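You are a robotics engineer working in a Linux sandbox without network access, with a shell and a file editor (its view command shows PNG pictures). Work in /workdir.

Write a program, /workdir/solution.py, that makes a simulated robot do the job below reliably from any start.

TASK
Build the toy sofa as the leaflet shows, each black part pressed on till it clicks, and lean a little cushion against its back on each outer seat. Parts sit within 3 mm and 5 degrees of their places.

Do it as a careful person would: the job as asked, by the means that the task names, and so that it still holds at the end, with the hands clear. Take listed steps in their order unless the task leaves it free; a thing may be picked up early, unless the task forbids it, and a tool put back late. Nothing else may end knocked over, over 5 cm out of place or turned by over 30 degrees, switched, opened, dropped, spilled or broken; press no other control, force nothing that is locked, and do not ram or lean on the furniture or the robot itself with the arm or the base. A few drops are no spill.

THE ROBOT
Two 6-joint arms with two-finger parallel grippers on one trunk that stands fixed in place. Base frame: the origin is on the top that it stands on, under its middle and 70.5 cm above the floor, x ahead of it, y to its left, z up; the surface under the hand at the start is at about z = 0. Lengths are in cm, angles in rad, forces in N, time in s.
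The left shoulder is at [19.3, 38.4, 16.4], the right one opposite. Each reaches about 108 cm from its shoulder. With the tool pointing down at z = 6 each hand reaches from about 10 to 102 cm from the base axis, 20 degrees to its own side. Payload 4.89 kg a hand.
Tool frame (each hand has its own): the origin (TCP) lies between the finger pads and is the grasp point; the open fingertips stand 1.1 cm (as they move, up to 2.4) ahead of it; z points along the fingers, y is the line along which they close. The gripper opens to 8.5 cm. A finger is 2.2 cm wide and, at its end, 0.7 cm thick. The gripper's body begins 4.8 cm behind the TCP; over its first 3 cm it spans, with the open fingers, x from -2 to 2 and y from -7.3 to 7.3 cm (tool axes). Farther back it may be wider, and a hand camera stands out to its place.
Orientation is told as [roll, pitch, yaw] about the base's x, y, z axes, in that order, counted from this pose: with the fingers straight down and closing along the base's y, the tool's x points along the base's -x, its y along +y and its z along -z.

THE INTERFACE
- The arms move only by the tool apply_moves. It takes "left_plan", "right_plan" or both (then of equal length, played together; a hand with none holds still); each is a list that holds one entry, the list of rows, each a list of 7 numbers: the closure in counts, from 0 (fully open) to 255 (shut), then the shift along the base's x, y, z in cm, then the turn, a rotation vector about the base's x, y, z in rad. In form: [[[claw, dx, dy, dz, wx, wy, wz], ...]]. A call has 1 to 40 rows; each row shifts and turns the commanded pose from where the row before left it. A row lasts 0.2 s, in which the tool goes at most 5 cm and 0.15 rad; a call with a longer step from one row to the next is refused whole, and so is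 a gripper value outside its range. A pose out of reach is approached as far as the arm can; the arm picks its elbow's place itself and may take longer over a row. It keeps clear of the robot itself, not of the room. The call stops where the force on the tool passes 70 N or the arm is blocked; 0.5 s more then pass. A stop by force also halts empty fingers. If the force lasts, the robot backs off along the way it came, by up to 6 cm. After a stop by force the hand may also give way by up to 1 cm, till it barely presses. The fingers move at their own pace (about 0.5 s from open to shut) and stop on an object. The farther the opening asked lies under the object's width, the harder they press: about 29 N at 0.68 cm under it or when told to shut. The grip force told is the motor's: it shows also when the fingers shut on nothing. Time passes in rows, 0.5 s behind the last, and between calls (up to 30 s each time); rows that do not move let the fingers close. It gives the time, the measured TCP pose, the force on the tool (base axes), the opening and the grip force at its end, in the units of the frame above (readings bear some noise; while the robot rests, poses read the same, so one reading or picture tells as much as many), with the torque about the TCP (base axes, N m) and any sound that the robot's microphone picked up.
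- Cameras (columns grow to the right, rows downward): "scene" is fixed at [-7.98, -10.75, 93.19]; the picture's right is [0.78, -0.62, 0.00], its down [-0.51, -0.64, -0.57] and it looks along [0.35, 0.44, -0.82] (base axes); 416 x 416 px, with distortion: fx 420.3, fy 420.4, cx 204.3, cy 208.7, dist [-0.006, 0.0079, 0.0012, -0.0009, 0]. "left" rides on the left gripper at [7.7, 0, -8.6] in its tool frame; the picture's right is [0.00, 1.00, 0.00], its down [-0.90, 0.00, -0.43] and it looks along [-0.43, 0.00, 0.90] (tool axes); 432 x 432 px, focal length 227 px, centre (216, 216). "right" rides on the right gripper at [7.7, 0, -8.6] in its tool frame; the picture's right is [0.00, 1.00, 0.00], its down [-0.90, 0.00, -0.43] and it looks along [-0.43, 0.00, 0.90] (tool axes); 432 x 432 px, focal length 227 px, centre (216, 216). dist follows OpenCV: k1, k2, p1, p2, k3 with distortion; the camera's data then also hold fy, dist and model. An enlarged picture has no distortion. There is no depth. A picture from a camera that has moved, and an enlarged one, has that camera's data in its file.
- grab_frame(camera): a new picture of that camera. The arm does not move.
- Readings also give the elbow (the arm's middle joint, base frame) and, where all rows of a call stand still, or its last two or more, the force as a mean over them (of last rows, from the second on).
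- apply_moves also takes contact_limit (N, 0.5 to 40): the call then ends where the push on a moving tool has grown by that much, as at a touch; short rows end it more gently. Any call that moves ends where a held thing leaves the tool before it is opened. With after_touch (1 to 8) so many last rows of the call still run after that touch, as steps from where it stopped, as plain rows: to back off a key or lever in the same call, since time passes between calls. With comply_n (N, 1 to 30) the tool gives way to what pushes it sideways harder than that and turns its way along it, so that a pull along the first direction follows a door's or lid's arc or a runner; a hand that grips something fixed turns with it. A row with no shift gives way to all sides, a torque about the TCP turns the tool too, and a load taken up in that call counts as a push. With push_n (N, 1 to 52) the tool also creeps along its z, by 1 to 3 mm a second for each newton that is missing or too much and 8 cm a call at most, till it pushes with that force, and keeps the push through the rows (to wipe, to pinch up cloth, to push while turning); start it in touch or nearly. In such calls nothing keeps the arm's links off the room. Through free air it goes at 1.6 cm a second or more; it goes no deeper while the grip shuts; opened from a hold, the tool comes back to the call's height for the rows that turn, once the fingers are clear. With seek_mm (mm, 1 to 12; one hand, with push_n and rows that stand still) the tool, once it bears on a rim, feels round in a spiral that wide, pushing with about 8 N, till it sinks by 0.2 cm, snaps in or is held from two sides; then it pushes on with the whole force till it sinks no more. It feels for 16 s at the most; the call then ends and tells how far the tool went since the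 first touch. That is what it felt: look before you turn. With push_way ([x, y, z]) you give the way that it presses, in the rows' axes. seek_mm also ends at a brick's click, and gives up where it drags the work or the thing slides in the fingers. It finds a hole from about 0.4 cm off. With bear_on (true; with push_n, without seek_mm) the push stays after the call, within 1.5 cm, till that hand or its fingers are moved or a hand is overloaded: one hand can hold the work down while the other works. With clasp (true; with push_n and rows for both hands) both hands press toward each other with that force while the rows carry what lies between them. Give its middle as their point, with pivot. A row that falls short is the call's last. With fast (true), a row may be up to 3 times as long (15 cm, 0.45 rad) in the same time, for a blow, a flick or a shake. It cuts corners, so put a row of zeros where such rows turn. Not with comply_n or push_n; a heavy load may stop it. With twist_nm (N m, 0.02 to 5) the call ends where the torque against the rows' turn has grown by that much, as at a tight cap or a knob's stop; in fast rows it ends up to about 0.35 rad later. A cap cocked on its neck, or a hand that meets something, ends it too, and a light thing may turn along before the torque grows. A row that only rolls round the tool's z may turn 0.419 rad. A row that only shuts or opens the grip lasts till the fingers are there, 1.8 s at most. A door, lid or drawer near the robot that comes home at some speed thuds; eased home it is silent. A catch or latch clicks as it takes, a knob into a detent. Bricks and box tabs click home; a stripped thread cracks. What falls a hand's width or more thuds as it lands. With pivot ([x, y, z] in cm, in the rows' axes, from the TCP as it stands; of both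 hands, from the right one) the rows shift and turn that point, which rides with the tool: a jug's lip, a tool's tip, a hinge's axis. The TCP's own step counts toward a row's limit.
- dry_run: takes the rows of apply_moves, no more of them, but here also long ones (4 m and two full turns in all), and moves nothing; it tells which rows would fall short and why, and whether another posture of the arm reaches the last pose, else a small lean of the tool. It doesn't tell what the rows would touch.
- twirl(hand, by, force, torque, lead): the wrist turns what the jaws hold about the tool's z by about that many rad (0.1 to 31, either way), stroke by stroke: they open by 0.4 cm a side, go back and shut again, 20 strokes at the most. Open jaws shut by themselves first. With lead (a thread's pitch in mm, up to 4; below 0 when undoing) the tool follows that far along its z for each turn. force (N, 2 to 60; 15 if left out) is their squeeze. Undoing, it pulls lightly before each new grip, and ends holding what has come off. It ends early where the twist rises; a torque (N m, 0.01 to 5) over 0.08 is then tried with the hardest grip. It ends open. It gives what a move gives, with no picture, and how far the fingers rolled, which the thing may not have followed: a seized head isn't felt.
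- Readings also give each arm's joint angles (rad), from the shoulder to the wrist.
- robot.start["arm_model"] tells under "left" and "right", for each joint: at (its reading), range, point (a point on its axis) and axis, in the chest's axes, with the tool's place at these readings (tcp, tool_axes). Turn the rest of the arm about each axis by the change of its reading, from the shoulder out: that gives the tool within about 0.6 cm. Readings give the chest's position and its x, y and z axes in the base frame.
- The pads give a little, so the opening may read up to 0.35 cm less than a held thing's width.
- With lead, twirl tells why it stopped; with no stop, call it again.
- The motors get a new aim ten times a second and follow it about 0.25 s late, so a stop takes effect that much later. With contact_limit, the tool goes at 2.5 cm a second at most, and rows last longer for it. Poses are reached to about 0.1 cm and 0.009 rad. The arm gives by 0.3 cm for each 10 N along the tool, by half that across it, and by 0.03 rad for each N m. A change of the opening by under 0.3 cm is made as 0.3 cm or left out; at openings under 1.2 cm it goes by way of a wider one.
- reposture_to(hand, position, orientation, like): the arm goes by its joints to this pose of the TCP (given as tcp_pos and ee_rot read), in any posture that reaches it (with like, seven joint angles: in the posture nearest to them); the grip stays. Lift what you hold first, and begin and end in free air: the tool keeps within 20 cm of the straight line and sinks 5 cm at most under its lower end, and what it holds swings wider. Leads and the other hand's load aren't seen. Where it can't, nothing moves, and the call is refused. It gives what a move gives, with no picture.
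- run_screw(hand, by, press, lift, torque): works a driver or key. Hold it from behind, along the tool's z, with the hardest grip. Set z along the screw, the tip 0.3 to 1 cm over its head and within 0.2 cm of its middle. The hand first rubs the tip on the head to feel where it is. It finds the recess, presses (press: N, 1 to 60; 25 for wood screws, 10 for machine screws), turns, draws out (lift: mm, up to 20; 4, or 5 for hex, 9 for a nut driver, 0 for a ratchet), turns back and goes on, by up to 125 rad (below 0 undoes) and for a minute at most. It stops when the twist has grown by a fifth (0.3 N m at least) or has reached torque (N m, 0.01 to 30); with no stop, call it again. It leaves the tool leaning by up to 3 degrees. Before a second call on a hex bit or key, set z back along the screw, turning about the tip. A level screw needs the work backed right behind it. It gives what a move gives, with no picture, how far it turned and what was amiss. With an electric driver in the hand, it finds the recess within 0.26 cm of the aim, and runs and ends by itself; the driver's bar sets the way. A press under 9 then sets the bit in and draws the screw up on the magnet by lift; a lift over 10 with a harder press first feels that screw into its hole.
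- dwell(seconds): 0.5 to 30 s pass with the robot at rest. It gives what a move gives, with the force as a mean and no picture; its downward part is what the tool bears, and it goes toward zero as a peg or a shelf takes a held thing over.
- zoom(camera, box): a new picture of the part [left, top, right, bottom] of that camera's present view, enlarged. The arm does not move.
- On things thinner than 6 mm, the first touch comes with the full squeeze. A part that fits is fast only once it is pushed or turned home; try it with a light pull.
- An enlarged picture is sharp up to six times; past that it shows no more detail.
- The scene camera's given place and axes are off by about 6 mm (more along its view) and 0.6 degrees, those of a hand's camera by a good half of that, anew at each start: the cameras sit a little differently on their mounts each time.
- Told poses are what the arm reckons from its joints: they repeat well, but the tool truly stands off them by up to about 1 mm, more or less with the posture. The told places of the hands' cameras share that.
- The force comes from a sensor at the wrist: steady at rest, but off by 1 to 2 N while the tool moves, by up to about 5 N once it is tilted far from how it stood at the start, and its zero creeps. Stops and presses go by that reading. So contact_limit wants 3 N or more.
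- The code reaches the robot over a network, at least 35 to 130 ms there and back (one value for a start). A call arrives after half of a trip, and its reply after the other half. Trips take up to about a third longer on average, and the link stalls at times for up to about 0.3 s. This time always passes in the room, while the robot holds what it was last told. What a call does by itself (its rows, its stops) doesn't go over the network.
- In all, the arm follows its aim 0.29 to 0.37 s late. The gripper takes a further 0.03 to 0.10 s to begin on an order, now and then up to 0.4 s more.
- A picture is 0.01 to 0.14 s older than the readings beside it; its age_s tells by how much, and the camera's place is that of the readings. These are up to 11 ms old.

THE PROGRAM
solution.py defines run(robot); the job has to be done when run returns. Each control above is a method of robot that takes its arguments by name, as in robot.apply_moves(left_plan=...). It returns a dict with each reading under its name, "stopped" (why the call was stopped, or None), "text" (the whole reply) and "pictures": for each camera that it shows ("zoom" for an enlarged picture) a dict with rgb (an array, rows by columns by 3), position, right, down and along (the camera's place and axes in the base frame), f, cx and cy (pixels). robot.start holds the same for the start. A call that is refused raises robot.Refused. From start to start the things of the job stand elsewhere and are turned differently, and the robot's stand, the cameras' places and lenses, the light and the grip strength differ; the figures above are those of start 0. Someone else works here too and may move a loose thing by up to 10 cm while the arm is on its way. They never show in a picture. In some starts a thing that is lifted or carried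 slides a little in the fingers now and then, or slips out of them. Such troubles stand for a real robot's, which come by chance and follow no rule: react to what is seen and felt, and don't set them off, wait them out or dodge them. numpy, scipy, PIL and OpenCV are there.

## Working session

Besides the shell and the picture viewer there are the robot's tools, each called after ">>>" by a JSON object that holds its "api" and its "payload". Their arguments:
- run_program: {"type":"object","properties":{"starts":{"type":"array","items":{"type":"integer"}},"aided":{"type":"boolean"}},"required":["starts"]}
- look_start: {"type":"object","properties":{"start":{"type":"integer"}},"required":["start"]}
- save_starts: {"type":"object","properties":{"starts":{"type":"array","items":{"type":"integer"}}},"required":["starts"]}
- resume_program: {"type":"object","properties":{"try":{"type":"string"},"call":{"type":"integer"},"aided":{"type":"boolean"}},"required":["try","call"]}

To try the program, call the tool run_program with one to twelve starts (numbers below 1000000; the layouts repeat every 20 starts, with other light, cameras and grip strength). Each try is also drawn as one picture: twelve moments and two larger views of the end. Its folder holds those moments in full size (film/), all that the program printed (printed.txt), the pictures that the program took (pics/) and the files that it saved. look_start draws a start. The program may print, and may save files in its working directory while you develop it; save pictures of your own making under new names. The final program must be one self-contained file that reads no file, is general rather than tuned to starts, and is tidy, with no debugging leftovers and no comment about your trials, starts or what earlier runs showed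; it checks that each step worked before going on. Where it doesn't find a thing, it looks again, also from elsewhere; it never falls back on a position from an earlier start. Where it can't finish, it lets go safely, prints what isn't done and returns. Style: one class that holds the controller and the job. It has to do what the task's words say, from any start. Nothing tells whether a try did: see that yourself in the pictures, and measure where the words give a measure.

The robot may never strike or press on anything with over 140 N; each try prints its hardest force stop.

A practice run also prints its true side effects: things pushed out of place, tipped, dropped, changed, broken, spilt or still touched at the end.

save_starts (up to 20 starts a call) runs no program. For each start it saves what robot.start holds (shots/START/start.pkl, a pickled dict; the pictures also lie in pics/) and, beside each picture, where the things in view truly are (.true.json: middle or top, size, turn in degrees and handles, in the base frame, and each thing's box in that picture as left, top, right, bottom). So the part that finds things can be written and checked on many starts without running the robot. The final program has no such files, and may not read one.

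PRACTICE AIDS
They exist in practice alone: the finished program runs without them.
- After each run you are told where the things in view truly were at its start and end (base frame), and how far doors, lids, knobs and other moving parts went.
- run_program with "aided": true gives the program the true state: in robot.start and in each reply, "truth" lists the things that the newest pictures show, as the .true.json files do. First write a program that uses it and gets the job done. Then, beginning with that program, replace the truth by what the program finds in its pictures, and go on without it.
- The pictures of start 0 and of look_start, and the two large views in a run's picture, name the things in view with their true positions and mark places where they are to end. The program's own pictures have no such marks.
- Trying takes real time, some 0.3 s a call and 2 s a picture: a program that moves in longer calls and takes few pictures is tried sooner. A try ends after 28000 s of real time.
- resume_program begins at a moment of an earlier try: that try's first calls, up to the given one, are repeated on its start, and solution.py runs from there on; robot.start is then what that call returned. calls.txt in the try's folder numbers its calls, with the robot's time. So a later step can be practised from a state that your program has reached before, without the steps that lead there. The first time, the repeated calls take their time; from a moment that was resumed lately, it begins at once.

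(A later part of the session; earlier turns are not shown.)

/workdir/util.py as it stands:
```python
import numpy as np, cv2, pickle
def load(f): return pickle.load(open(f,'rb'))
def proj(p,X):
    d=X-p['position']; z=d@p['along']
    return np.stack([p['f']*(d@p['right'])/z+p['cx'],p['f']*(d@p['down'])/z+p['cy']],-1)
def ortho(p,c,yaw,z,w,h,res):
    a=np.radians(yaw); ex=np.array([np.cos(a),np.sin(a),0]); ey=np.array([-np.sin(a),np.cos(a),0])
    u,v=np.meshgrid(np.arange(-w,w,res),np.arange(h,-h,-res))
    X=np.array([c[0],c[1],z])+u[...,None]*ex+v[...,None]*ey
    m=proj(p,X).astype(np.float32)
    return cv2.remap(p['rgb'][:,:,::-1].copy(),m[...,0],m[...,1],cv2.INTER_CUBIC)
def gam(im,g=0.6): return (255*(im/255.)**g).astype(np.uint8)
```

>>> {"api": "run_program", "payload": {"starts": [81,83,84,85,86,89,90,91,92,97,100,114]}}

```text
start 81: the program ran to its end; ended at 607 s after 355 calls; force stops 0; side effects: none; picture: runs/037_start81/film.png
truly, at the start (base frame, cm): toy sofa frame middle [24.3, -1.2, 1.8], turned -135.0 degrees; toy cushion middle [42.5, -18.5, 2.8], turned -90.0 degrees; toy cushion middle [42.5, -25.9, 2.8], turned -90.0 degrees; toy sofa seat middle [18.4, -23.6, 1.5], turned -86.0 degrees; toy sofa seat middle [27.1, -20.8, 1.5], turned -89.0 degrees; toy sofa seat middle [35.8, -23.6, 1.5], turned -92.0 degrees; toy sofa arm middle [23.0, 34.8, 1.6], turned 85.0 degrees; toy sofa arm middle [20.8, 20.3, 2.8], turned -99.0 degrees; toy sofa back middle [29.3, 28.9, 4.2], turned -89.0 degrees; toy head roll middle [20.4, 26.0, 1.7], turned 43.0 degrees; red plush dog middle [66.7, 45.6, 10.3]; grey plush raccoon middle [66.9, 27.6, 9.0]; green and orange spiky ball middle [52.9, 31.9, 5.9], turned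 11.0 degrees; pink and blue spiky ball middle [48.5, 41.9, 5.9], turned 13.0 degrees; toy sofa leaflet middle [59.0, -8.7, 13.3], turned -91.0 degrees; clear scalloped dish middle [48.1, 35.8, 1.5], turned -90.0 degrees
truly, at the end (base frame, cm): toy sofa frame middle [24.1, -1.2, 1.8], turned -135.0 degrees; toy cushion middle [21.0, -6.3, 6.7], turned -135.0 degrees; toy cushion middle [29.2, 1.8, 6.7], turned -136.0 degrees; toy sofa seat middle [23.6, -0.8, 3.4], turned -45.0 degrees; toy sofa seat middle [27.8, 3.3, 3.4], turned -45.0 degrees; toy sofa seat middle [19.5, -4.9, 3.4], turned -135.0 degrees; toy sofa arm middle [16.2, -7.4, 4.7], turned 45.0 degrees; toy sofa arm middle [30.4, 6.6, 4.7], turned -136.0 degrees; toy sofa back middle [26.5, -3.7, 6.1], turned -135.0 degrees; toy head roll middle [26.5, -3.7, 10.2], turned -135.0 degrees
Trying the right seat anew: the seat is no longer where it was.
Trying the right seat anew: the left hand was stopped: stopped in row 5 (left hand): the held thing left the tool; the commanded pose is now the measured one.
The sofa is built.

start 83: the program ran to its end; ended at 618 s after 356 calls; force stops 0; side effects: none; picture: runs/037_start83/film.png
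truly, at the start (base frame, cm): toy sofa frame middle [30.8, -0.3, 1.8], turned -90.0 degrees; toy cushion middle [43.4, -18.0, 2.8], turned -91.0 degrees; toy cushion middle [43.3, -25.4, 2.8], turned -91.0 degrees; toy sofa seat middle [20.6, -24.9, 1.5], turned 91.0 degrees; toy sofa seat middle [27.9, -20.1, 1.5], turned -90.0 degrees; toy sofa seat middle [37.3, -24.9, 1.5], turned -80.0 degrees; toy sofa arm middle [16.0, 9.9, 1.1], turned 178.0 degrees; toy sofa arm middle [4.7, 12.5, 1.1], turned -126.0 degrees; toy sofa back middle [29.1, 31.0, 4.2], turned -93.0 degrees; toy head roll middle [21.4, 26.6, 1.7], turned 178.0 degrees; toy sofa leaflet middle [61.5, -6.2, 13.3], turned -88.0 degrees; grey plush raccoon middle [66.9, 27.6, 9.0]; green and orange spiky ball middle [52.9, 31.9, 5.9], turned 11.0 degrees; yellow stacking ring middle [45.0, -37.5, 6.1], turned -90.0 degrees; teal fish ball middle [42.8, 33.4, 5.2], turned -90.0 degrees; orange stacking ring middle [45.0, -37.5, 4.3], turned -90.0 degrees
truly, at the end (base frame, cm): toy sofa frame middle [30.8, -0.3, 1.8], turned -90.0 degrees; toy cushion middle [32.2, -6.0, 6.7], turned -90.0 degrees; toy cushion middle [32.2, 5.5, 6.7], turned -90.0 degrees; toy sofa seat middle [30.2, -0.3, 3.4], turned 90.0 degrees; toy sofa seat middle [30.1, -6.1, 3.4], turned 180.0 degrees; toy sofa seat middle [30.2, 5.5, 3.4], turned 0.0 degrees; toy sofa arm middle [29.6, -10.2, 4.7], turned -91.0 degrees; toy sofa arm middle [29.7, 9.7, 4.7], turned 90.0 degrees; toy sofa back middle [34.3, -0.3, 6.1], turned 90.0 degrees; toy head roll middle [34.3, -0.3, 10.2], turned 90.0 degrees
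The sofa is built.

start 84: the program ran to its end; ended at 498 s after 313 calls; force stops 0; side effects: none; picture: runs/037_start84/film.png
truly, at the start (base frame, cm): toy sofa frame middle [37.0, -1.6, 1.8], turned -151.0 degrees; toy cushion middle [47.1, -17.4, 2.8], turned -89.0 degrees; toy cushion middle [47.2, -24.8, 2.8], turned -89.0 degrees; toy sofa seat middle [23.1, -22.8, 1.5], turned -85.0 degrees; toy sofa seat middle [31.8, -19.9, 1.5], turned -88.0 degrees; toy sofa seat middle [40.5, -22.6, 1.5], turned -91.0 degrees; toy sofa arm middle [22.3, 29.5, 1.6], turned 178.0 degrees; toy sofa arm middle [26.7, 16.9, 2.8], turned -87.0 degrees; toy sofa back middle [33.2, 27.1, 4.2], turned -77.0 degrees; toy head roll middle [27.9, 24.1, 1.7], turned -5.0 degrees; yellow stacking ring middle [50.0, -37.5, 6.1], turned -90.0 degrees; orange stacking ring middle [50.0, -37.5, 4.3], turned -90.0 degrees; toy sofa leaflet middle [65.2, -7.8, 13.3], turned -90.0 degrees; red stacking ring middle [50.0, -37.5, 2.5], turned -90.0 degrees; green and orange spiky ball middle [57.9, 31.9, 5.9], turned 11.0 degrees; ring stacker middle [50.0, -37.5, 7.2], turned -90.0 degrees
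truly, at the end (base frame, cm): toy sofa frame middle [36.9, -1.6, 1.8], turned -151.0 degrees; toy cushion middle [32.6, -5.7, 6.7], turned -151.0 degrees; toy cushion middle [42.7, -0.1, 6.7], turned -151.0 degrees; toy sofa seat middle [36.6, -1.1, 3.4], turned -61.0 degrees; toy sofa seat middle [41.7, 1.7, 3.4], turned -61.0 degrees; toy sofa seat middle [31.5, -3.9, 3.4], turned 29.0 degrees; toy sofa arm middle [45.1, 4.1, 4.7], turned -152.0 degrees; toy sofa arm middle [27.7, -5.5, 4.7], turned 29.0 degrees; toy sofa back middle [38.6, -4.7, 6.1], turned -151.0 degrees; toy head roll middle [38.6, -4.7, 10.2], turned -151.0 degrees
truly, parts that move: left birch drawer slides from 0 (shut) to 304 (open) mm: 0 at the start, 0 to 0 on the way, 0 at the end; top grey drawer slides from 0 (shut) to 296 (open) mm: 0 at the start, 0 to 0 on the way, 0 at the end
The sofa is built.

start 85: the program ran to its end; ended at 547 s after 338 calls; force stops 0; side effects: none; picture: runs/037_start85/film.png
truly, at the start (base frame, cm): toy sofa frame middle [31.8, 6.9, 1.8], turned -102.0 degrees; toy cushion middle [47.5, -13.5, 2.8], turned -90.0 degrees; toy cushion middle [47.5, -20.9, 2.8], turned -90.0 degrees; toy sofa seat middle [23.4, -18.6, 1.5], turned -86.0 degrees; toy sofa seat middle [32.1, -15.8, 1.5], turned -89.0 degrees; toy sofa seat middle [40.8, -18.6, 1.5], turned -92.0 degrees; toy sofa arm middle [24.8, 44.1, 1.6], turned 104.0 degrees; toy sofa arm middle [16.8, 15.4, 1.1], turned 77.0 degrees; toy sofa back middle [34.7, 34.5, 4.2], turned -88.0 degrees; toy head roll middle [27.6, 37.2, 1.7], turned -16.0 degrees; toy sofa leaflet middle [65.4, -3.4, 13.3], turned -86.0 degrees; teal fish ball middle [47.8, 38.4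, 5.2], turned -90.0 degrees; green and orange spiky ball middle [57.9, 36.9, 5.9], turned 11.0 degrees; pink and blue spiky ball middle [53.6, 46.9, 5.9], turned 13.0 degrees; clear scalloped dish middle [53.1, 40.8, 1.5], turned -90.0 degrees; grey plush raccoon middle [72.0, 32.6, 9.0]
truly, at the end (base frame, cm): toy sofa frame middle [31.7, 6.9, 1.8], turned -102.0 degrees; toy cushion middle [31.9, 1.0, 6.7], turned -102.0 degrees; toy cushion middle [34.3, 12.2, 6.7], turned -102.0 degrees; toy sofa seat middle [31.1, 7.1, 3.4], turned -12.0 degrees; toy sofa seat middle [32.3, 12.7, 3.4], turned -102.0 degrees; toy sofa seat middle [29.9, 1.4, 3.4], turned 80.0 degrees; toy sofa arm middle [32.7, 16.9, 4.7], turned -102.0 degrees; toy sofa arm middle [28.5, -2.6, 4.7], turned 78.0 degrees; toy sofa back middle [35.1, 6.2, 6.1], turned -102.0 degrees; toy head roll middle [35.1, 6.2, 10.2], turned -102.0 degrees
The sofa is built.

start 86: the program ran to its end; ended at 532 s after 338 calls; force stops 0; side effects: none; picture: runs/037_start86/film.png
truly, at the start (base frame, cm): toy sofa frame middle [36.8, 2.7, 1.8], turned -35.0 degrees; toy cushion middle [47.5, -18.5, 2.8], turned -90.0 degrees; toy cushion middle [47.5, -25.9, 2.8], turned -90.0 degrees; toy sofa seat middle [23.8, -24.6, 1.5], turned -96.0 degrees; toy sofa seat middle [32.8, -18.8, 1.5], turned -11.0 degrees; toy sofa seat middle [40.8, -23.6, 1.5], turned -92.0 degrees; toy sofa arm middle [25.5, 37.5, 2.8], turned -80.0 degrees; toy sofa arm middle [24.9, 19.7, 1.6], turned 172.0 degrees; toy sofa back middle [34.5, 29.3, 4.2], turned -88.0 degrees; toy head roll middle [27.9, 31.5, 1.7], turned -65.0 degrees; teal fish ball middle [47.8, 33.4, 5.2], turned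 -90.0 degrees; green and orange spiky ball middle [57.9, 31.9, 5.9], turned 11.0 degrees; toy sofa leaflet middle [62.4, -8.5, 13.3], turned -90.0 degrees; pink and blue spiky ball middle [53.5, 41.9, 5.9], turned 13.0 degrees; grey plush raccoon middle [71.9, 27.6, 9.0]; clear scalloped dish middle [53.1, 35.8, 1.5], turned -90.0 degrees
truly, at the end (base frame, cm): toy sofa frame middle [36.7, 3.0, 1.8], turned -35.0 degrees; toy cushion middle [42.2, 0.8, 6.7], turned -35.0 degrees; toy cushion middle [32.8, 7.4, 6.7], turned -35.0 degrees; toy sofa seat middle [36.3, 2.5, 3.4], turned 145.0 degrees; toy sofa seat middle [31.6, 5.8, 3.4], turned -36.0 degrees; toy sofa seat middle [41.1, -0.9, 3.4], turned -36.0 degrees; toy sofa arm middle [44.2, -3.7, 4.7], turned 144.0 degrees; toy sofa arm middle [27.9, 7.8, 4.7], turned 145.0 degrees; toy sofa back middle [38.7, 5.8, 6.1], turned -35.0 degrees; toy head roll middle [38.7, 5.8, 10.2], turned -35.0 degrees
Trying the middle seat anew: the seat is no longer where it was.
The sofa is built.

start 89: the program ran to its end; ended at 669 s after 410 calls; force stops 0; side effects: none; picture: runs/037_start89/film.png
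truly, at the start (base frame, cm): toy sofa frame middle [31.9, 5.8, 1.8], turned 88.0 degrees; toy cushion middle [47.0, -11.5, 2.8], turned -87.0 degrees; toy cushion middle [47.4, -18.9, 2.8], turned -87.0 degrees; toy sofa seat middle [23.6, -20.6, 1.5], turned 179.0 degrees; toy sofa seat middle [31.7, -14.7, 1.5], turned -86.0 degrees; toy sofa seat middle [40.6, -17.0, 1.5], turned -89.0 degrees; toy sofa arm middle [22.1, 42.0, 1.6], turned 32.0 degrees; toy sofa arm middle [25.1, 26.0, 1.6], turned -95.0 degrees; toy sofa back middle [34.0, 34.4, 4.2], turned -82.0 degrees; toy head roll middle [25.1, 33.1, 1.7], turned -68.0 degrees; toy sofa leaflet middle [64.9, -1.3, 13.3], turned -87.0 degrees; red plush dog middle [71.7, 50.6, 10.3]; green and orange spiky ball middle [57.9, 36.9, 5.9], turned 11.0 degrees; pink and blue spiky ball middle [53.6, 46.9, 5.9], turned 13.0 degrees; yellow stacking ring middle [50.0, -32.5, 6.1], turned -90.0 degrees; grey plush raccoon middle [72.0, 32.6, 9.0]
truly, at the end (base frame, cm): toy sofa frame middle [26.3, 4.0, 1.8], turned 94.0 degrees; toy cushion middle [24.5, 9.7, 6.7], turned 94.0 degrees; toy cushion middle [25.3, -1.9, 6.7], turned 94.0 degrees; toy sofa seat middle [26.9, 4.0, 3.4], turned 4.0 degrees; toy sofa seat middle [26.5, 9.8, 3.4], turned -86.0 degrees; toy sofa seat middle [27.4, -1.8, 3.4], turned -85.0 degrees; toy sofa arm middle [28.2, -5.9, 4.7], turned -86.0 degrees; toy sofa arm middle [26.7, 14.0, 4.7], turned 95.0 degrees; toy sofa back middle [22.8, 3.7, 6.1], turned -86.0 degrees; toy head roll middle [22.8, 3.7, 10.2], turned -86.0 degrees
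Trying the left seat anew: the right camera's pictures of the frame do not agree.
The sofa is built.

start 90: the program ran to its end; ended at 527 s after 322 calls; force stops 0; side effects: none; picture: runs/037_start90/film.png
truly, at the start (base frame, cm): toy sofa frame middle [26.4, 3.0, 1.8], turned -169.0 degrees; toy cushion middle [42.3, -16.9, 2.8], turned -95.0 degrees; toy cushion middle [41.6, -24.2, 2.8], turned -95.0 degrees; toy sofa seat middle [17.8, -19.7, 1.5], turned -91.0 degrees; toy sofa seat middle [26.8, -17.7, 1.5], turned -94.0 degrees; toy sofa seat middle [35.2, -21.3, 1.5], turned -97.0 degrees; toy sofa arm middle [20.5, 19.7, 1.6], turned 32.0 degrees; toy sofa arm middle [12.5, 25.8, 2.3], turned 175.0 degrees; toy sofa back middle [28.0, 27.5, 4.2], turned -90.0 degrees; toy head roll middle [19.0, 27.5, 1.7], turned -76.0 degrees; grey plush raccoon middle [66.9, 27.6, 9.0]; green and orange spiky ball middle [52.9, 31.9, 5.9], turned 11.0 degrees; red plush dog middle [66.7, 45.6, 10.3]; pink and blue spiky ball middle [48.5, 41.9, 5.9], turned 13.0 degrees; teal fish ball middle [42.8, 33.4, 5.2], turned -90.0 degrees; toy sofa leaflet middle [58.4, -8.1, 13.3], turned -92.0 degrees
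truly, at the end (base frame, cm): toy sofa frame middle [26.3, 3.1, 1.8], turned -169.0 degrees; toy cushion middle [20.9, 0.6, 6.7], turned -169.0 degrees; toy cushion middle [32.3, 2.8, 6.7], turned -169.0 degrees; toy sofa seat middle [26.2, 3.7, 3.4], turned 100.0 degrees; toy sofa seat middle [31.9, 4.8, 3.4], turned -79.0 degrees; toy sofa seat middle [20.5, 2.6, 3.4], turned 11.0 degrees; toy sofa arm middle [35.9, 6.1, 4.7], turned -169.0 degrees; toy sofa arm middle [16.3, 2.3, 4.7], turned -169.0 degrees; toy sofa back middle [26.9, -0.3, 6.1], turned -169.0 degrees; toy head roll middle [26.9, -0.3, 10.2], turned 11.0 degrees
The sofa is built.

start 91: the program ran to its end; ended at 605 s after 378 calls; force stops 0; side effects: none; picture: runs/037_start91/film.png
truly, at the start (base frame, cm): toy sofa frame middle [35.4, 2.6, 1.8], turned -14.0 degrees; toy cushion middle [48.1, -13.5, 2.8], turned -94.0 degrees; toy cushion middle [47.6, -20.8, 2.8], turned -94.0 degrees; toy sofa seat middle [24.0, -19.0, 1.5], turned -162.0 degrees; toy sofa seat middle [32.5, -14.7, 1.5], turned -93.0 degrees; toy sofa seat middle [41.1, -19.5, 1.5], turned -156.0 degrees; toy sofa arm middle [28.0, 43.7, 1.6], turned 140.0 degrees; toy sofa arm middle [26.7, 15.0, 1.1], turned -86.0 degrees; toy sofa back middle [33.1, 36.1, 4.2], turned -96.0 degrees; toy head roll middle [25.7, 36.4, 1.7], turned -3.0 degrees; toy sofa leaflet middle [64.0, -1.2, 13.3], turned -89.0 degrees; green and orange spiky ball middle [57.9, 36.9, 5.9], turned 11.0 degrees; grey plush raccoon middle [72.0, 32.6, 9.0]; teal fish ball middle [47.8, 38.4, 5.2], turned -90.0 degrees; pink and blue spiky ball middle [53.6, 46.9, 5.9], turned 13.0 degrees; red plush dog middle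 [71.7, 50.6, 10.3]
truly, at the end (base frame, cm): toy sofa frame middle [35.5, 2.7, 1.8], turned -14.0 degrees; toy cushion middle [41.5, 2.6, 6.7], turned -14.0 degrees; toy cushion middle [30.3, 5.4, 6.7], turned -14.0 degrees; toy sofa seat middle [35.4, 2.1, 3.4], turned 75.0 degrees; toy sofa seat middle [41.0, 0.6, 3.4], turned -104.0 degrees; toy sofa seat middle [29.8, 3.5, 3.4], turned -14.0 degrees; toy sofa arm middle [44.9, -0.9, 4.7], turned 166.0 degrees; toy sofa arm middle [25.6, 4.0, 4.7], turned -14.0 degrees; toy sofa back middle [36.4, 6.0, 6.1], turned -14.0 degrees; toy head roll middle [36.4, 6.0, 10.2], turned 166.0 degrees
truly, parts that move: top grey drawer slides from 0 (shut) to 296 (open) mm: 0 at the start, 0 to 0 on the way, 0 at the end
Trying the right arm anew: the arm is no longer where it was.
The sofa is built.

start 92: the program ran to its end; ended at 530 s after 331 calls; force stops 0; side effects: none; picture: runs/037_start92/film.png
truly, at the start (base frame, cm): toy sofa frame middle [35.7, 26.4, 1.8], turned -9.0 degrees; toy cushion middle [47.0, 7.2, 2.8], turned -90.0 degrees; toy cushion middle [47.0, -0.2, 2.8], turned -90.0 degrees; toy sofa seat middle [22.9, 2.1, 1.5], turned -86.0 degrees; toy sofa seat middle [31.6, 4.9, 1.5], turned -89.0 degrees; toy sofa seat middle [40.3, 2.1, 1.5], turned -92.0 degrees; toy sofa arm middle [23.2, 68.8, 1.1], turned -93.0 degrees; toy sofa arm middle [18.9, 33.4, 1.1], turned -94.0 degrees; toy sofa back middle [33.0, 51.9, 4.2], turned -87.0 degrees; toy head roll middle [25.2, 55.0, 1.7], turned 95.0 degrees; yellow stacking ring middle [50.0, -12.5, 6.1], turned -90.0 degrees; orange stacking ring middle [50.0, -12.5, 4.3], turned -90.0 degrees; red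 stacking ring middle [50.0, -12.5, 2.5], turned -90.0 degrees; ring stacker middle [50.0, -12.5, 7.2], turned -90.0 degrees; tray of sofa seats middle [34.5, 3.5, 0.8], turned -90.0 degrees; toy sofa leaflet middle [65.3, 16.2, 13.3], turned -92.0 degrees
truly, at the end (base frame, cm): toy sofa frame middle [35.8, 26.4, 1.8], turned -9.0 degrees; toy cushion middle [30.3, 28.7, 6.7], turned -9.0 degrees; toy cushion middle [41.8, 26.9, 6.7], turned -9.0 degrees; toy sofa seat middle [35.7, 25.8, 3.4], turned -99.0 degrees; toy sofa seat middle [41.4, 24.9, 3.4], turned -99.0 degrees; toy sofa seat middle [30.0, 26.7, 3.4], turned -9.0 degrees; toy sofa arm middle [45.4, 23.8, 4.7], turned 171.0 degrees; toy sofa arm middle [25.8, 26.9, 4.7], turned -9.0 degrees; toy sofa back middle [36.3, 29.9, 6.1], turned 171.0 degrees; toy head roll middle [36.3, 29.9, 10.2], turned -9.0 degrees
truly, parts that move: shape sorter lid turns from 0 (shut) to 115 (open) degrees: -0 at the start, -0 to -0 on the way, -0 at the end
The sofa is built.

start 97: the program ran to its end; ended at 604 s after 358 calls; force stops 0; side effects: none; picture: runs/037_start97/film.png
truly, at the start (base frame, cm): toy sofa frame middle [24.8, 39.9, 1.8], turned -73.0 degrees; toy cushion middle [42.5, 21.5, 2.8], turned -90.0 degrees; toy cushion middle [42.5, 14.1, 2.8], turned -90.0 degrees; toy sofa seat middle [18.4, 16.4, 1.5], turned -86.0 degrees; toy sofa seat middle [27.1, 19.2, 1.5], turned -89.0 degrees; toy sofa seat middle [35.8, 16.4, 1.5], turned -92.0 degrees; toy sofa arm middle [11.9, 79.4, 2.3], turned -165.0 degrees; toy sofa arm middle [21.3, 76.8, 1.6], turned -124.0 degrees; toy sofa back middle [28.3, 70.7, 4.2], turned -87.0 degrees; toy head roll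 middle [23.0, 69.2, 1.7], turned -13.0 degrees; yellow stacking ring middle [45.0, 2.5, 6.1], turned -90.0 degrees; orange stacking ring middle [45.0, 2.5, 4.3], turned -90.0 degrees; red stacking ring middle [45.0, 2.5, 2.5], turned -90.0 degrees; ring stacker middle [45.0, 2.5, 7.2], turned -90.0 degrees; green stacking ring middle [31.5, 3.5, 0.9], turned -90.0 degrees; shape sorter lid middle [41.3, -16.5, 8.9], turned to -0.0 degrees (shut 0.0, open 115.0)
truly, at the end (base frame, cm): toy sofa frame middle [34.5, 38.5, 1.8], turned -68.0 degrees; toy cushion middle [38.0, 33.7, 6.7], turned -68.0 degrees; toy cushion middle [33.7, 44.4, 6.7], turned -69.0 degrees; toy sofa seat middle [33.9, 38.3, 3.4], turned -158.0 degrees; toy sofa seat middle [31.8, 43.7, 3.4], turned -68.0 degrees; toy sofa seat middle [36.1, 32.9, 3.4], turned -68.0 degrees; toy sofa arm middle [29.8, 47.3, 4.7], turned 112.0 degrees; toy sofa arm middle [37.2, 28.8, 4.7], turned -68.0 degrees; toy sofa back middle [37.8, 39.8, 6.1], turned 112.0 degrees; toy head roll middle [37.8, 39.8, 10.2], turned -68.0 degrees
truly, parts that move: shape sorter lid turns from 0 (shut) to 115 (open) degrees: -0 at the start, -0 to -0 on the way, -0 at the end; left birch drawer slides from 0 (shut) to 304 (open) mm: 0 at the start, 0 to 0 on the way, 0 at the end; top grey drawer slides from 0 (shut) to 296 (open) mm: 0 at the start, 0 to 0 on the way, 0 at the end; middle grey drawer slides from 0 (shut) to 296 (open) mm: 0 at the start, 0 to 0 on the way, 0 at the end
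Trying the left seat anew: the right camera's pictures of the frame do not agree.
The sofa is built.

start 100: the program ran to its end; ended at 1259 s after 725 calls; force stops 0; side effects: none; picture: runs/037_start100/film.png
truly, at the start (base frame, cm): toy sofa frame middle [30.6, 30.7, 1.8], turned -156.0 degrees; toy cushion middle [47.5, 16.5, 2.8], turned -90.0 degrees; toy cushion middle [47.5, 9.1, 2.8], turned -90.0 degrees; toy sofa seat middle [23.4, 11.4, 1.5], turned -86.0 degrees; toy sofa seat middle [32.1, 14.2, 1.5], turned -89.0 degrees; toy sofa seat middle [40.8, 11.4, 1.5], turned -92.0 degrees; toy sofa arm middle [6.5, 75.3, 1.1], turned -174.0 degrees; toy sofa arm middle [22.6, 44.7, 1.1], turned -131.0 degrees; toy sofa back middle [33.0, 62.5, 4.2], turned -90.0 degrees; toy head roll middle [23.7, 57.6, 1.7], turned 127.0 degrees; yellow stacking ring middle [50.0, -2.5, 6.1], turned -90.0 degrees; teal fish ball middle [47.8, 68.4, 5.2], turned -90.0 degrees; orange stacking ring middle [50.0, -2.5, 4.3], turned -90.0 degrees; pink and blue spiky ball middle [53.5, 76.9, 5.9], turned 13.0 degrees; green stacking ring middle [36.5, -1.5, 0.9], turned -90.0 degrees; red stacking ring middle [50.0, -2.5, 2.5], turned -90.0 degrees
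truly, at the end (base frame, cm): toy sofa frame middle [30.7, 30.2, 1.8], turned -159.0 degrees; toy cushion middle [24.7, 29.5, 5.2], turned -159.0 degrees; toy cushion middle [36.6, 30.9, 6.7], turned -159.0 degrees; toy sofa seat middle [30.5, 30.7, 3.4], turned 111.0 degrees; toy sofa seat middle [25.1, 28.7, 3.4], turned -69.0 degrees; toy sofa seat middle [36.0, 32.8, 3.4], turned -159.0 degrees; toy sofa arm middle [21.0, 27.7, 4.7], turned 21.0 degrees; toy sofa arm middle [39.7, 34.7, 4.7], turned -159.0 degrees; toy sofa back middle [32.0, 26.9, 6.1], turned -159.0 degrees; toy head roll middle [32.0, 26.9, 10.2], turned 21.0 degrees
truly, parts that move: shape sorter lid turns from 0 (shut) to 115 (open) degrees: -0 at the start, -0 to -0 on the way, -0 at the end; left birch drawer slides from 0 (shut) to 304 (open) mm: 0 at the start, 0 to 0 on the way, 0 at the end; top grey drawer slides from 0 (shut) to 296 (open) mm: 0 at the start, 0 to 0 on the way, 0 at the end; middle grey drawer slides from 0 (shut) to 296 (open) mm: 0 at the start, 0 to 0 on the way, 0 at the end
Trying the right cushion anew: the right hand was stopped: stopped in row 4 (right hand): the held thing left the tool; the commanded pose is now the measured one.
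Trying the left cushion anew: no loose cushion was found.
Trying the left cushion anew: no loose cushion was found.
Trying the left cushion anew: no way was found to take the cushion.
Trying the left cushion anew: no way was found to take the cushion.
Trying the left cushion anew: no way was found to take the cushion.
Trying the left cushion anew: no way was found to take the cushion.
Trying the left cushion anew: no way was found to take the cushion.
Trying the left cushion anew: no way was found to take the cushion.
Trying the left cushion anew: no way was found to take the cushion.
Not done: left cushion.

start 114: the program ran to its end; ended at 570 s after 331 calls; force stops 0; side effects: none; picture: runs/037_start114/film.png
truly, at the start (base frame, cm): toy sofa frame middle [34.2, 42.4, 1.8], turned 0.0 degrees; toy cushion middle [48.7, 27.4, 2.8], turned -91.0 degrees; toy cushion middle [48.6, 20.0, 2.8], turned -91.0 degrees; toy sofa seat middle [24.5, 22.7, 1.5], turned -87.0 degrees; toy sofa seat middle [33.3, 25.3, 1.5], turned -90.0 degrees; toy sofa seat middle [41.9, 22.4, 1.5], turned -93.0 degrees; toy sofa arm middle [16.4, 78.5, 2.3], turned 0.0 degrees; toy sofa arm middle [18.9, 53.4, 1.1], turned -156.0 degrees; toy sofa back middle [33.4, 74.5, 4.2], turned 92.0 degrees; toy head roll middle [27.2, 72.7, 1.7], turned 137.0 degrees; yellow stacking ring middle [50.0, 7.5, 6.1], turned -90.0 degrees; orange stacking ring middle [50.0, 7.5, 4.3], turned -90.0 degrees; shape sorter lid middle [46.3, -11.5, 8.9], turned to -0.0 degrees (shut 0.0, open 115.0); red stacking ring middle [50.0, 7.5, 2.5], turned -90.0 degrees; ring stacker middle [50.0, 7.5, 7.2], turned -90.0 degrees; shape sorter box middle [46.5, -11.5, 4.3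], turned -90.0 degrees
truly, at the end (base frame, cm): toy sofa frame middle [34.1, 42.3, 1.8], turned -1.0 degrees; toy cushion middle [39.9, 43.7, 6.7], turned -1.0 degrees; toy cushion middle [28.3, 43.9, 6.7], turned -1.0 degrees; toy sofa seat middle [34.1, 41.7, 3.4], turned -91.0 degrees; toy sofa seat middle [39.9, 41.7, 3.4], turned -1.0 degrees; toy sofa seat middle [28.3, 41.8, 3.4], turned -1.0 degrees; toy sofa arm middle [24.1, 41.4, 4.7], turned 0.0 degrees; toy sofa arm middle [44.0, 41.1, 4.7], turned -1.0 degrees; toy sofa back middle [34.1, 45.8, 6.1], turned -1.0 degrees; toy head roll middle [34.1, 45.8, 10.2], turned 179.0 degrees
truly, parts that move: shape sorter lid turns from 0 (shut) to 115 (open) degrees: -0 at the start, -0 to -0 on the way, -0 at the end; left birch drawer slides from 0 (shut) to 304 (open) mm: 0 at the start, 0 to 0 on the way, 0 at the end; top grey drawer slides from 0 (shut) to 296 (open) mm: 0 at the start, 0 to 0 on the way, 0 at the end; middle grey drawer slides from 0 (shut) to 296 (open) mm: 0 at the start, 0 to 0 on the way, 0 at the end
The sofa is built.
```

View /workdir/runs/037_start100/film.png

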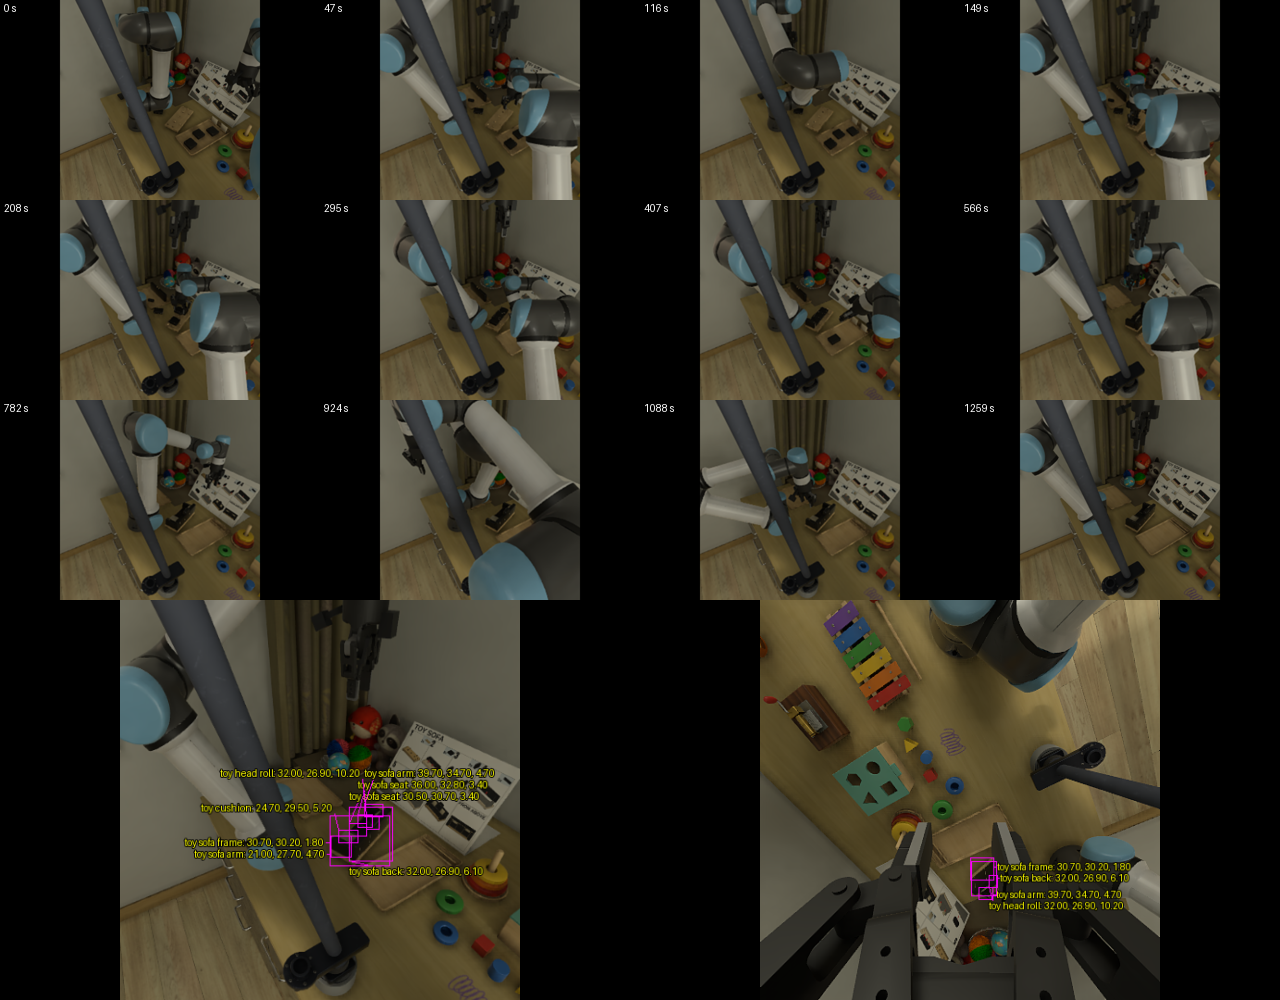

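```bash
cd /workdir; sed -n 285,440p runs/037_start100/calls.txt | awk '{printf "%s:%s:%s ", $1,$2,substr($4,1,2)}'; echo; ls runs/037_start100/pics/*.png | xargs -n1 basename | tr '\n' ' '
```

```text
285:459.3:ap 286:462.0:ap 287:463.5:ap 288:465.4:ap 289:465.8:dr 290:469.5:ap 291:469.6:zo 292:469.7:zo 293:470.0:dr 294:471.9:ap 295:472.0:zo 296:472.1:zo 297:473.2:ap 298:474.7:ap 299:476.8:ap 300:482.3:ap 301:483.8:ap 302:485.9:ap 303:486.1:dr 304:489.6:ap 305:489.6:zo 306:489.9:dr 307:493.4:ap 308:493.4:zo 309:493.6:dr 310:496.5:ap 311:496.6:zo 312:497.1:dr 313:497.2:dr 314:497.3:dr 315:497.4:dr 316:497.7:dr 317:497.8:dr 318:497.9:dr 319:498.0:dr 320:498.3:dr 321:502.2:ap 322:502.2:zo 323:503.7:ap 324:506.2:ap 325:507.7:ap 326:509.6:ap 327:509.8:dr 328:513.9:ap 329:514.0:zo 330:514.1:zo 331:514.4:dr 332:516.2:ap 333:516.3:zo 334:516.4:zo 335:517.9:ap 336:520.2:ap 337:523.9:ap 338:525.4:ap 339:527.5:ap 340:527.7:dr 341:530.4:ap 342:530.4:zo 343:532.8:dr 344:537.1:ap 345:537.2:dr 346:542.1:ap 347:542.2:zo 348:543.7:ap 349:546.1:ap 350:547.6:ap 351:549.5:ap 352:549.8:dr 353:553.3:ap 354:553.4:zo 355:553.5:zo 356:553.7:dr 357:555.8:ap 358:555.9:zo 359:556.0:zo 360:557.5:ap 361:560.5:ap 362:562.0:ap 363:564.0:ap 364:564.2:dr 365:566.5:ap 366:566.6:zo 367:566.8:dr 368:572.7:ap 369:572.8:zo 370:573.0:dr 371:576.1:ap 372:576.2:zo 373:578.3:dr 374:582.2:ap 375:582.3:zo 376:583.8:ap 377:586.3:ap 378:587.7:ap 379:589.6:ap 380:589.9:dr 381:593.0:ap 382:593.1:zo 383:593.2:zo 384:593.5:dr 385:595.4:ap 386:595.4:zo 387:595.5:zo 388:597.1:ap 389:598.7:ap 390:600.6:ap 391:600.9:dr 392:603.0:ap 393:603.1:zo 394:603.2:zo 395:603.4:dr 396:605.3:ap 397:605.4:zo 398:605.5:zo 399:607.3:ap 400:608.5:ap 401:610.3:ap 402:610.7:dr 403:612.8:ap 404:612.8:zo 405:613.0:zo 406:613.2:dr 407:615.1:ap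 408:615.1:zo 409:615.3:zo 410:616.4:ap 411:618.9:ap 412:619.1:dr 413:621.8:ap 414:621.9:zo 415:622.8:dr 416:628.3:ap 417:628.5:dr 418:632.6:ap 419:632.7:zo 420:633.1:dr 421:637.8:ap 422:637.8:zo 423:638.0:dr 424:644.5:ap 425:644.6:zo 426:650.6:dr 427:654.5:ap 428:654.6:zo 429:656.1:ap 430:658.7:ap 431:660.2:ap 432:662.1:ap 433:662.3:dr 434:668.4:ap 435:668.5:zo 436:670.0:ap 437:673.0:ap 438:674.5:ap 439:676.5:ap 440:676.8:dr 
000_left.png 000_right.png 000_scene.png 006_left.png 009_right.png 013_right.png 020_zoom.png 023_zoom.png 027_zoom.png 031_zoom.png 037_zoom.png 041_zoom.png 044_zoom.png 048_zoom.png 051_zoom.png 055_zoom.png 059_zoom.png 062_zoom.png 066_zoom.png 073_zoom.png 081_zoom.png 082_zoom.png 085_zoom.png 086_zoom.png 100_zoom.png 103_zoom.png 111_zoom.png 112_zoom.png 115_zoom.png 116_zoom.png 126_zoom.png 129_zoom.png 137_zoom.png 138_zoom.png 142_zoom.png 143_zoom.png 155_zoom.png 158_zoom.png 161_zoom.png 169_zoom.png 177_zoom.png 180_zoom.png 184_zoom.png 189_zoom.png 197_zoom.png 205_zoom.png 210_zoom.png 218_zoom.png 219_zoom.png 222_zoom.png 223_zoom.png 235_zoom.png 239_zoom.png 263_zoom.png 270_zoom.png 280_zoom.png 283_zoom.png 287_zoom.png 292_zoom.png 299_zoom.png 300_zoom.png 303_zoom.png 304_zoom.png 317_zoom.png 320_zoom.png 327_zoom.png 328_zoom.png 331_zoom.png 332_zoom.png 342_zoom.png 345_zoom.png 348_zoom.png 359_zoom.png 367_zoom.png 368_zoom.png 371_zoom.png 372_zoom.png 380_zoom.png 386_zoom.png 393_zoom.png 394_zoom.png 397_zoom.png 398_zoom.png 406_zoom.png 409_zoom.png 412_zoom.png 415_zoom.png 422_zoom.png 423_zoom.png 426_zoom.png 427_zoom.png 434_zoom.png 435_zoom.png 438_zoom.png 439_zoom.png 445_zoom.png 446_zoom.png 449_zoom.png 450_zoom.png 455_zoom.png 461_zoom.png 464_zoom.png 467_zoom.png 470_zoom.png 478_zoom.png 485_zoom.png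 488_zoom.png 495_zoom.png 496_zoom.png 500_zoom.png 501_zoom.png 508_zoom.png 511_zoom.png 514_zoom.png 517_zoom.png 520_zoom.png 523_zoom.png 528_zoom.png 534_zoom.png 539_zoom.png 542_zoom.png 545_zoom.png 551_zoom.png 554_zoom.png 559_zoom.png 564_zoom.png 567_zoom.png 573_zoom.png 576_zoom.png 579_zoom.png 582_zoom.png 587_zoom.png 600_zoom.png 606_zoom.png 609_zoom.png 614_zoom.png 617_zoom.png 620_zoom.png 629_zoom.png 635_zoom.png 638_zoom.png 641_zoom.png 644_zoom.png 648_zoom.png 651_zoom.png 654_zoom.png 657_zoom.png 660_zoom.png 665_zoom.png 669_zoom.png 672_zoom.png 675_zoom.png 678_zoom.png 681_zoom.png 684_zoom.png 687_zoom.png 690_zoom.png 693_zoom.png 696_zoom.png 699_zoom.png 702_zoom.png 706_zoom.png 709_zoom.png 712_zoom.png 715_zoom.png 718_zoom.png 721_zoom.png 724_zoom.png 728_zoom.png 731_zoom.png 734_zoom.png 737_zoom.png 740_zoom.png 743_zoom.png 746_zoom.png 749_zoom.png 752_zoom.png 755_zoom.png 759_zoom.png 762_zoom.png 765_zoom.png 768_zoom.png 771_zoom.png 774_zoom.png 777_zoom.png 
```

```bash
cd /workdir && cat > pp.py <<'E'
import sys,glob,cv2,numpy as np
from util import gam
run=sys.argv[1]; ims=[]
for c in sys.argv[2].split(','):
    f=glob.glob(f'runs/{run}/pics/{int(c):03d}_*.png')[0]
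    im=cv2.resize(gam(cv2.imread(f),.6),(300,300),interpolation=cv2.INTER_AREA); cv2.putText(im,c,(4,16),0,.55,(0,0,255),1); ims.append(im)
while len(ims)%5: ims.append(ims[0]*0)
cv2.imwrite('v/a.png',np.vstack([np.hstack(ims[k:k+5]) for k in range(0,len(ims),5)]))
E
python3 pp.py 037_start100 397,398,406,409,422,423,426,427,434,435,438,439,445,446,449,450,455,488,495,500,501,508,511,514,777
```

```text
(no output)
```

View /workdir/v/a.png

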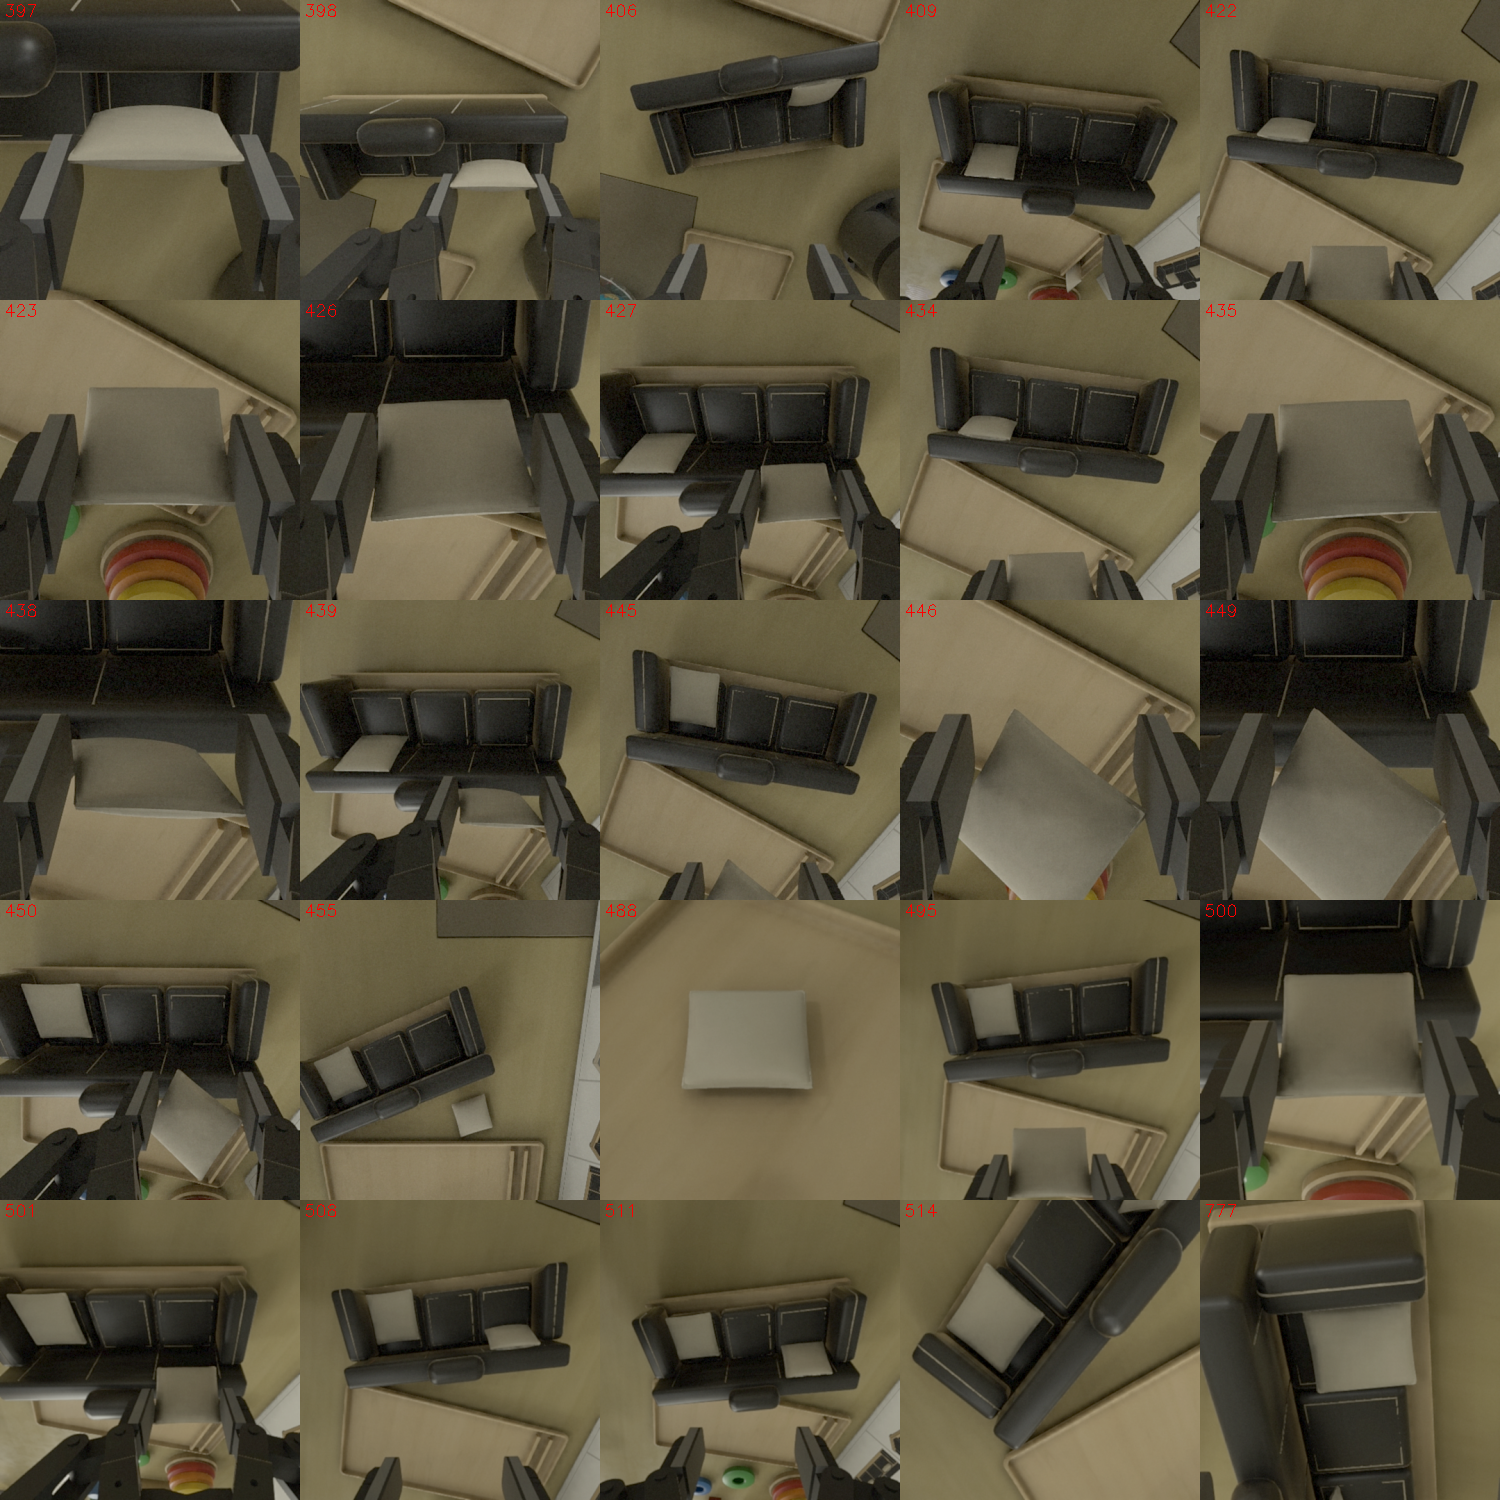

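```bash
cd /workdir && cat > t34.py <<'E'
import glob,re,collections,numpy as np
D=collections.defaultdict(list)
for p in sorted(glob.glob('runs/02[6-9]_*/log.txt')+glob.glob('runs/03[0-4]_*/log.txt')):
    step=''
    L=open(p).read().splitlines()
    for i,l in enumerate(L):
        if '=====' in l: step=l.split()[-1]
        if 'in hand' in l:
            c,f,s=map(float,l.split('in hand')[1].split()[:3]); D[step].append((max(f,s),f,s,c,p[5:-8],l.split()[0][1:]))
for k,v in D.items():
    v.sort(); print(k,len(v),'pct',np.percentile([x[0] for x in v],[1,5,10,50]).round(2))
    for x in v[:7]: print('    ',x)
E
python3 t34.py; grep -h -A14 '===== .* cushion' runs/03[024]_*/log.txt | grep lowered | sed 's/.*lowered \[//; s/\].*//' | awk '{print $3}' | sort -n | awk '{a[NR]=$1} END{print NR, a[1], a[int(NR*.1)], a[int(NR/2)], a[int(NR*.9)], a[NR-2],a[NR-1], a[NR]}'; cat runs/037_start100/pics/426_zoom.json; grep -h -A14 '===== .* cushion' runs/03[024]_*/log.txt | grep ' plan ' | sed 's/.*width//; s/tilts.*//' | sort | uniq -c | sort -rn | head -20
```

```text
seat 312 pct [0.63 0.79 0.87 0.98]
     (0.3, 0.3, 0.28, 8.2, '034_start77', '248')
     (0.34, 0.27, 0.34, 31.6, '028_start42', '125')
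     (0.49, 0.44, 0.49, 8.8, '034_start77', '184')
     (0.63, 0.48, 0.63, 13.6, '034_start77', '225')
     (0.63, 0.61, 0.63, 36.6, '028_start44', '218')
     (0.66, 0.66, 0.66, 23.6, '032_start66', '69')
     (0.67, 0.67, 0.66, 24.6, '032_start66', '72')
arm 331 pct [0.42 0.68 0.79 0.98]
     (0.0, 0.0, 0.0, 31.0, '028_start44', '484')
     (0.03, 0.03, 0.03, 30.0, '028_start44', '476')
     (0.32, 0.32, 0.21, 20.0, '028_start44', '338')
     (0.42, 0.3, 0.42, 9.4, '028_start44', '841')
     (0.42, 0.42, 0.38, 21.4, '028_start44', '335')
     (0.47, 0.28, 0.47, 19.2, '028_start44', '850')
     (0.52, 0.3, 0.52, 9.4, '028_start44', '838')
back 102 pct [0.55 0.71 0.73 0.85]
     (0.4, 0.36, 0.4, 42.2, '030_start59', '247')
     (0.55, 0.42, 0.55, 28.4, '030_start59', '250')
     (0.57, 0.57, 0.39, 28.2, '028_start45', '227')
     (0.67, 0.67, 0.67, 13.4, '028_start42', '402')
     (0.71, 0.5, 0.71, 44.6, '032_start71', '299')
     (0.71, 0.68, 0.71, 31.0, '028_start43', '296')
     (0.72, 0.67, 0.72, 38.8, '028_start42', '389')
roll 100 pct [0.  0.  0.  0.2]
     (0.0, 0.0, 0.0, 0.0, '026_start28', '283')
     (0.0, 0.0, 0.0, 0.0, '026_start34', '302')
     (0.0, 0.0, 0.0, 0.0, '027_start27', '301')
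     (0.0, 0.0, 0.0, 0.0, '028_start41', '245')
     (0.0, 0.0, 0.0, 0.0, '028_start47', '272')
     (0.0, 0.0, 0.0, 0.0, '028_start48', '354')
     (0.0, 0.0, 0.0, 0.0, '029_start67', '279')
cushion 196 pct [0.45 0.6  0.7  0.94]
     (0.05, 0.05, 0.05, 1.0, '028_start57', '342')
     (0.42, 0.42, 0.42, 24.0, '026_start49', '303')
     (0.45, 0.42, 0.45, 31.0, '030_start55', '313')
     (0.45, 0.43, 0.45, 30.0, '026_start38', '328')
     (0.5, 0.5, 0.43, 30.0, '032_start63', '351')
     (0.5, 0.5, 0.48, 30.0, '030_start55', '345')
     (0.52, 0.52, 0.48, 31.0, '032_start63', '319')
52 -0.11 -0.03 0.04 0.1 0.18 0.18 0.18
{"position": [32.98, 39.2, 22.39], "right": [0.9176, 0.3975, 0.0044], "down": [0.3544, -0.823, 0.444], "along": [0.1801, -0.4059, -0.896], "f": 602.3, "cx": 215.9, "cy": 94.9, "age_s": 0.04}     49  4.6 grasp [ 0.   -1.22  2.62] [ 0.    0.26 -0.97] 
      2  4.6 grasp [ 0.   -1.56  2.71] [ 0.    0.5  -0.87] 
      1  4.6 grasp [ 0.   -1.25  1.78] [ 0.    0.26 -0.97] 
```

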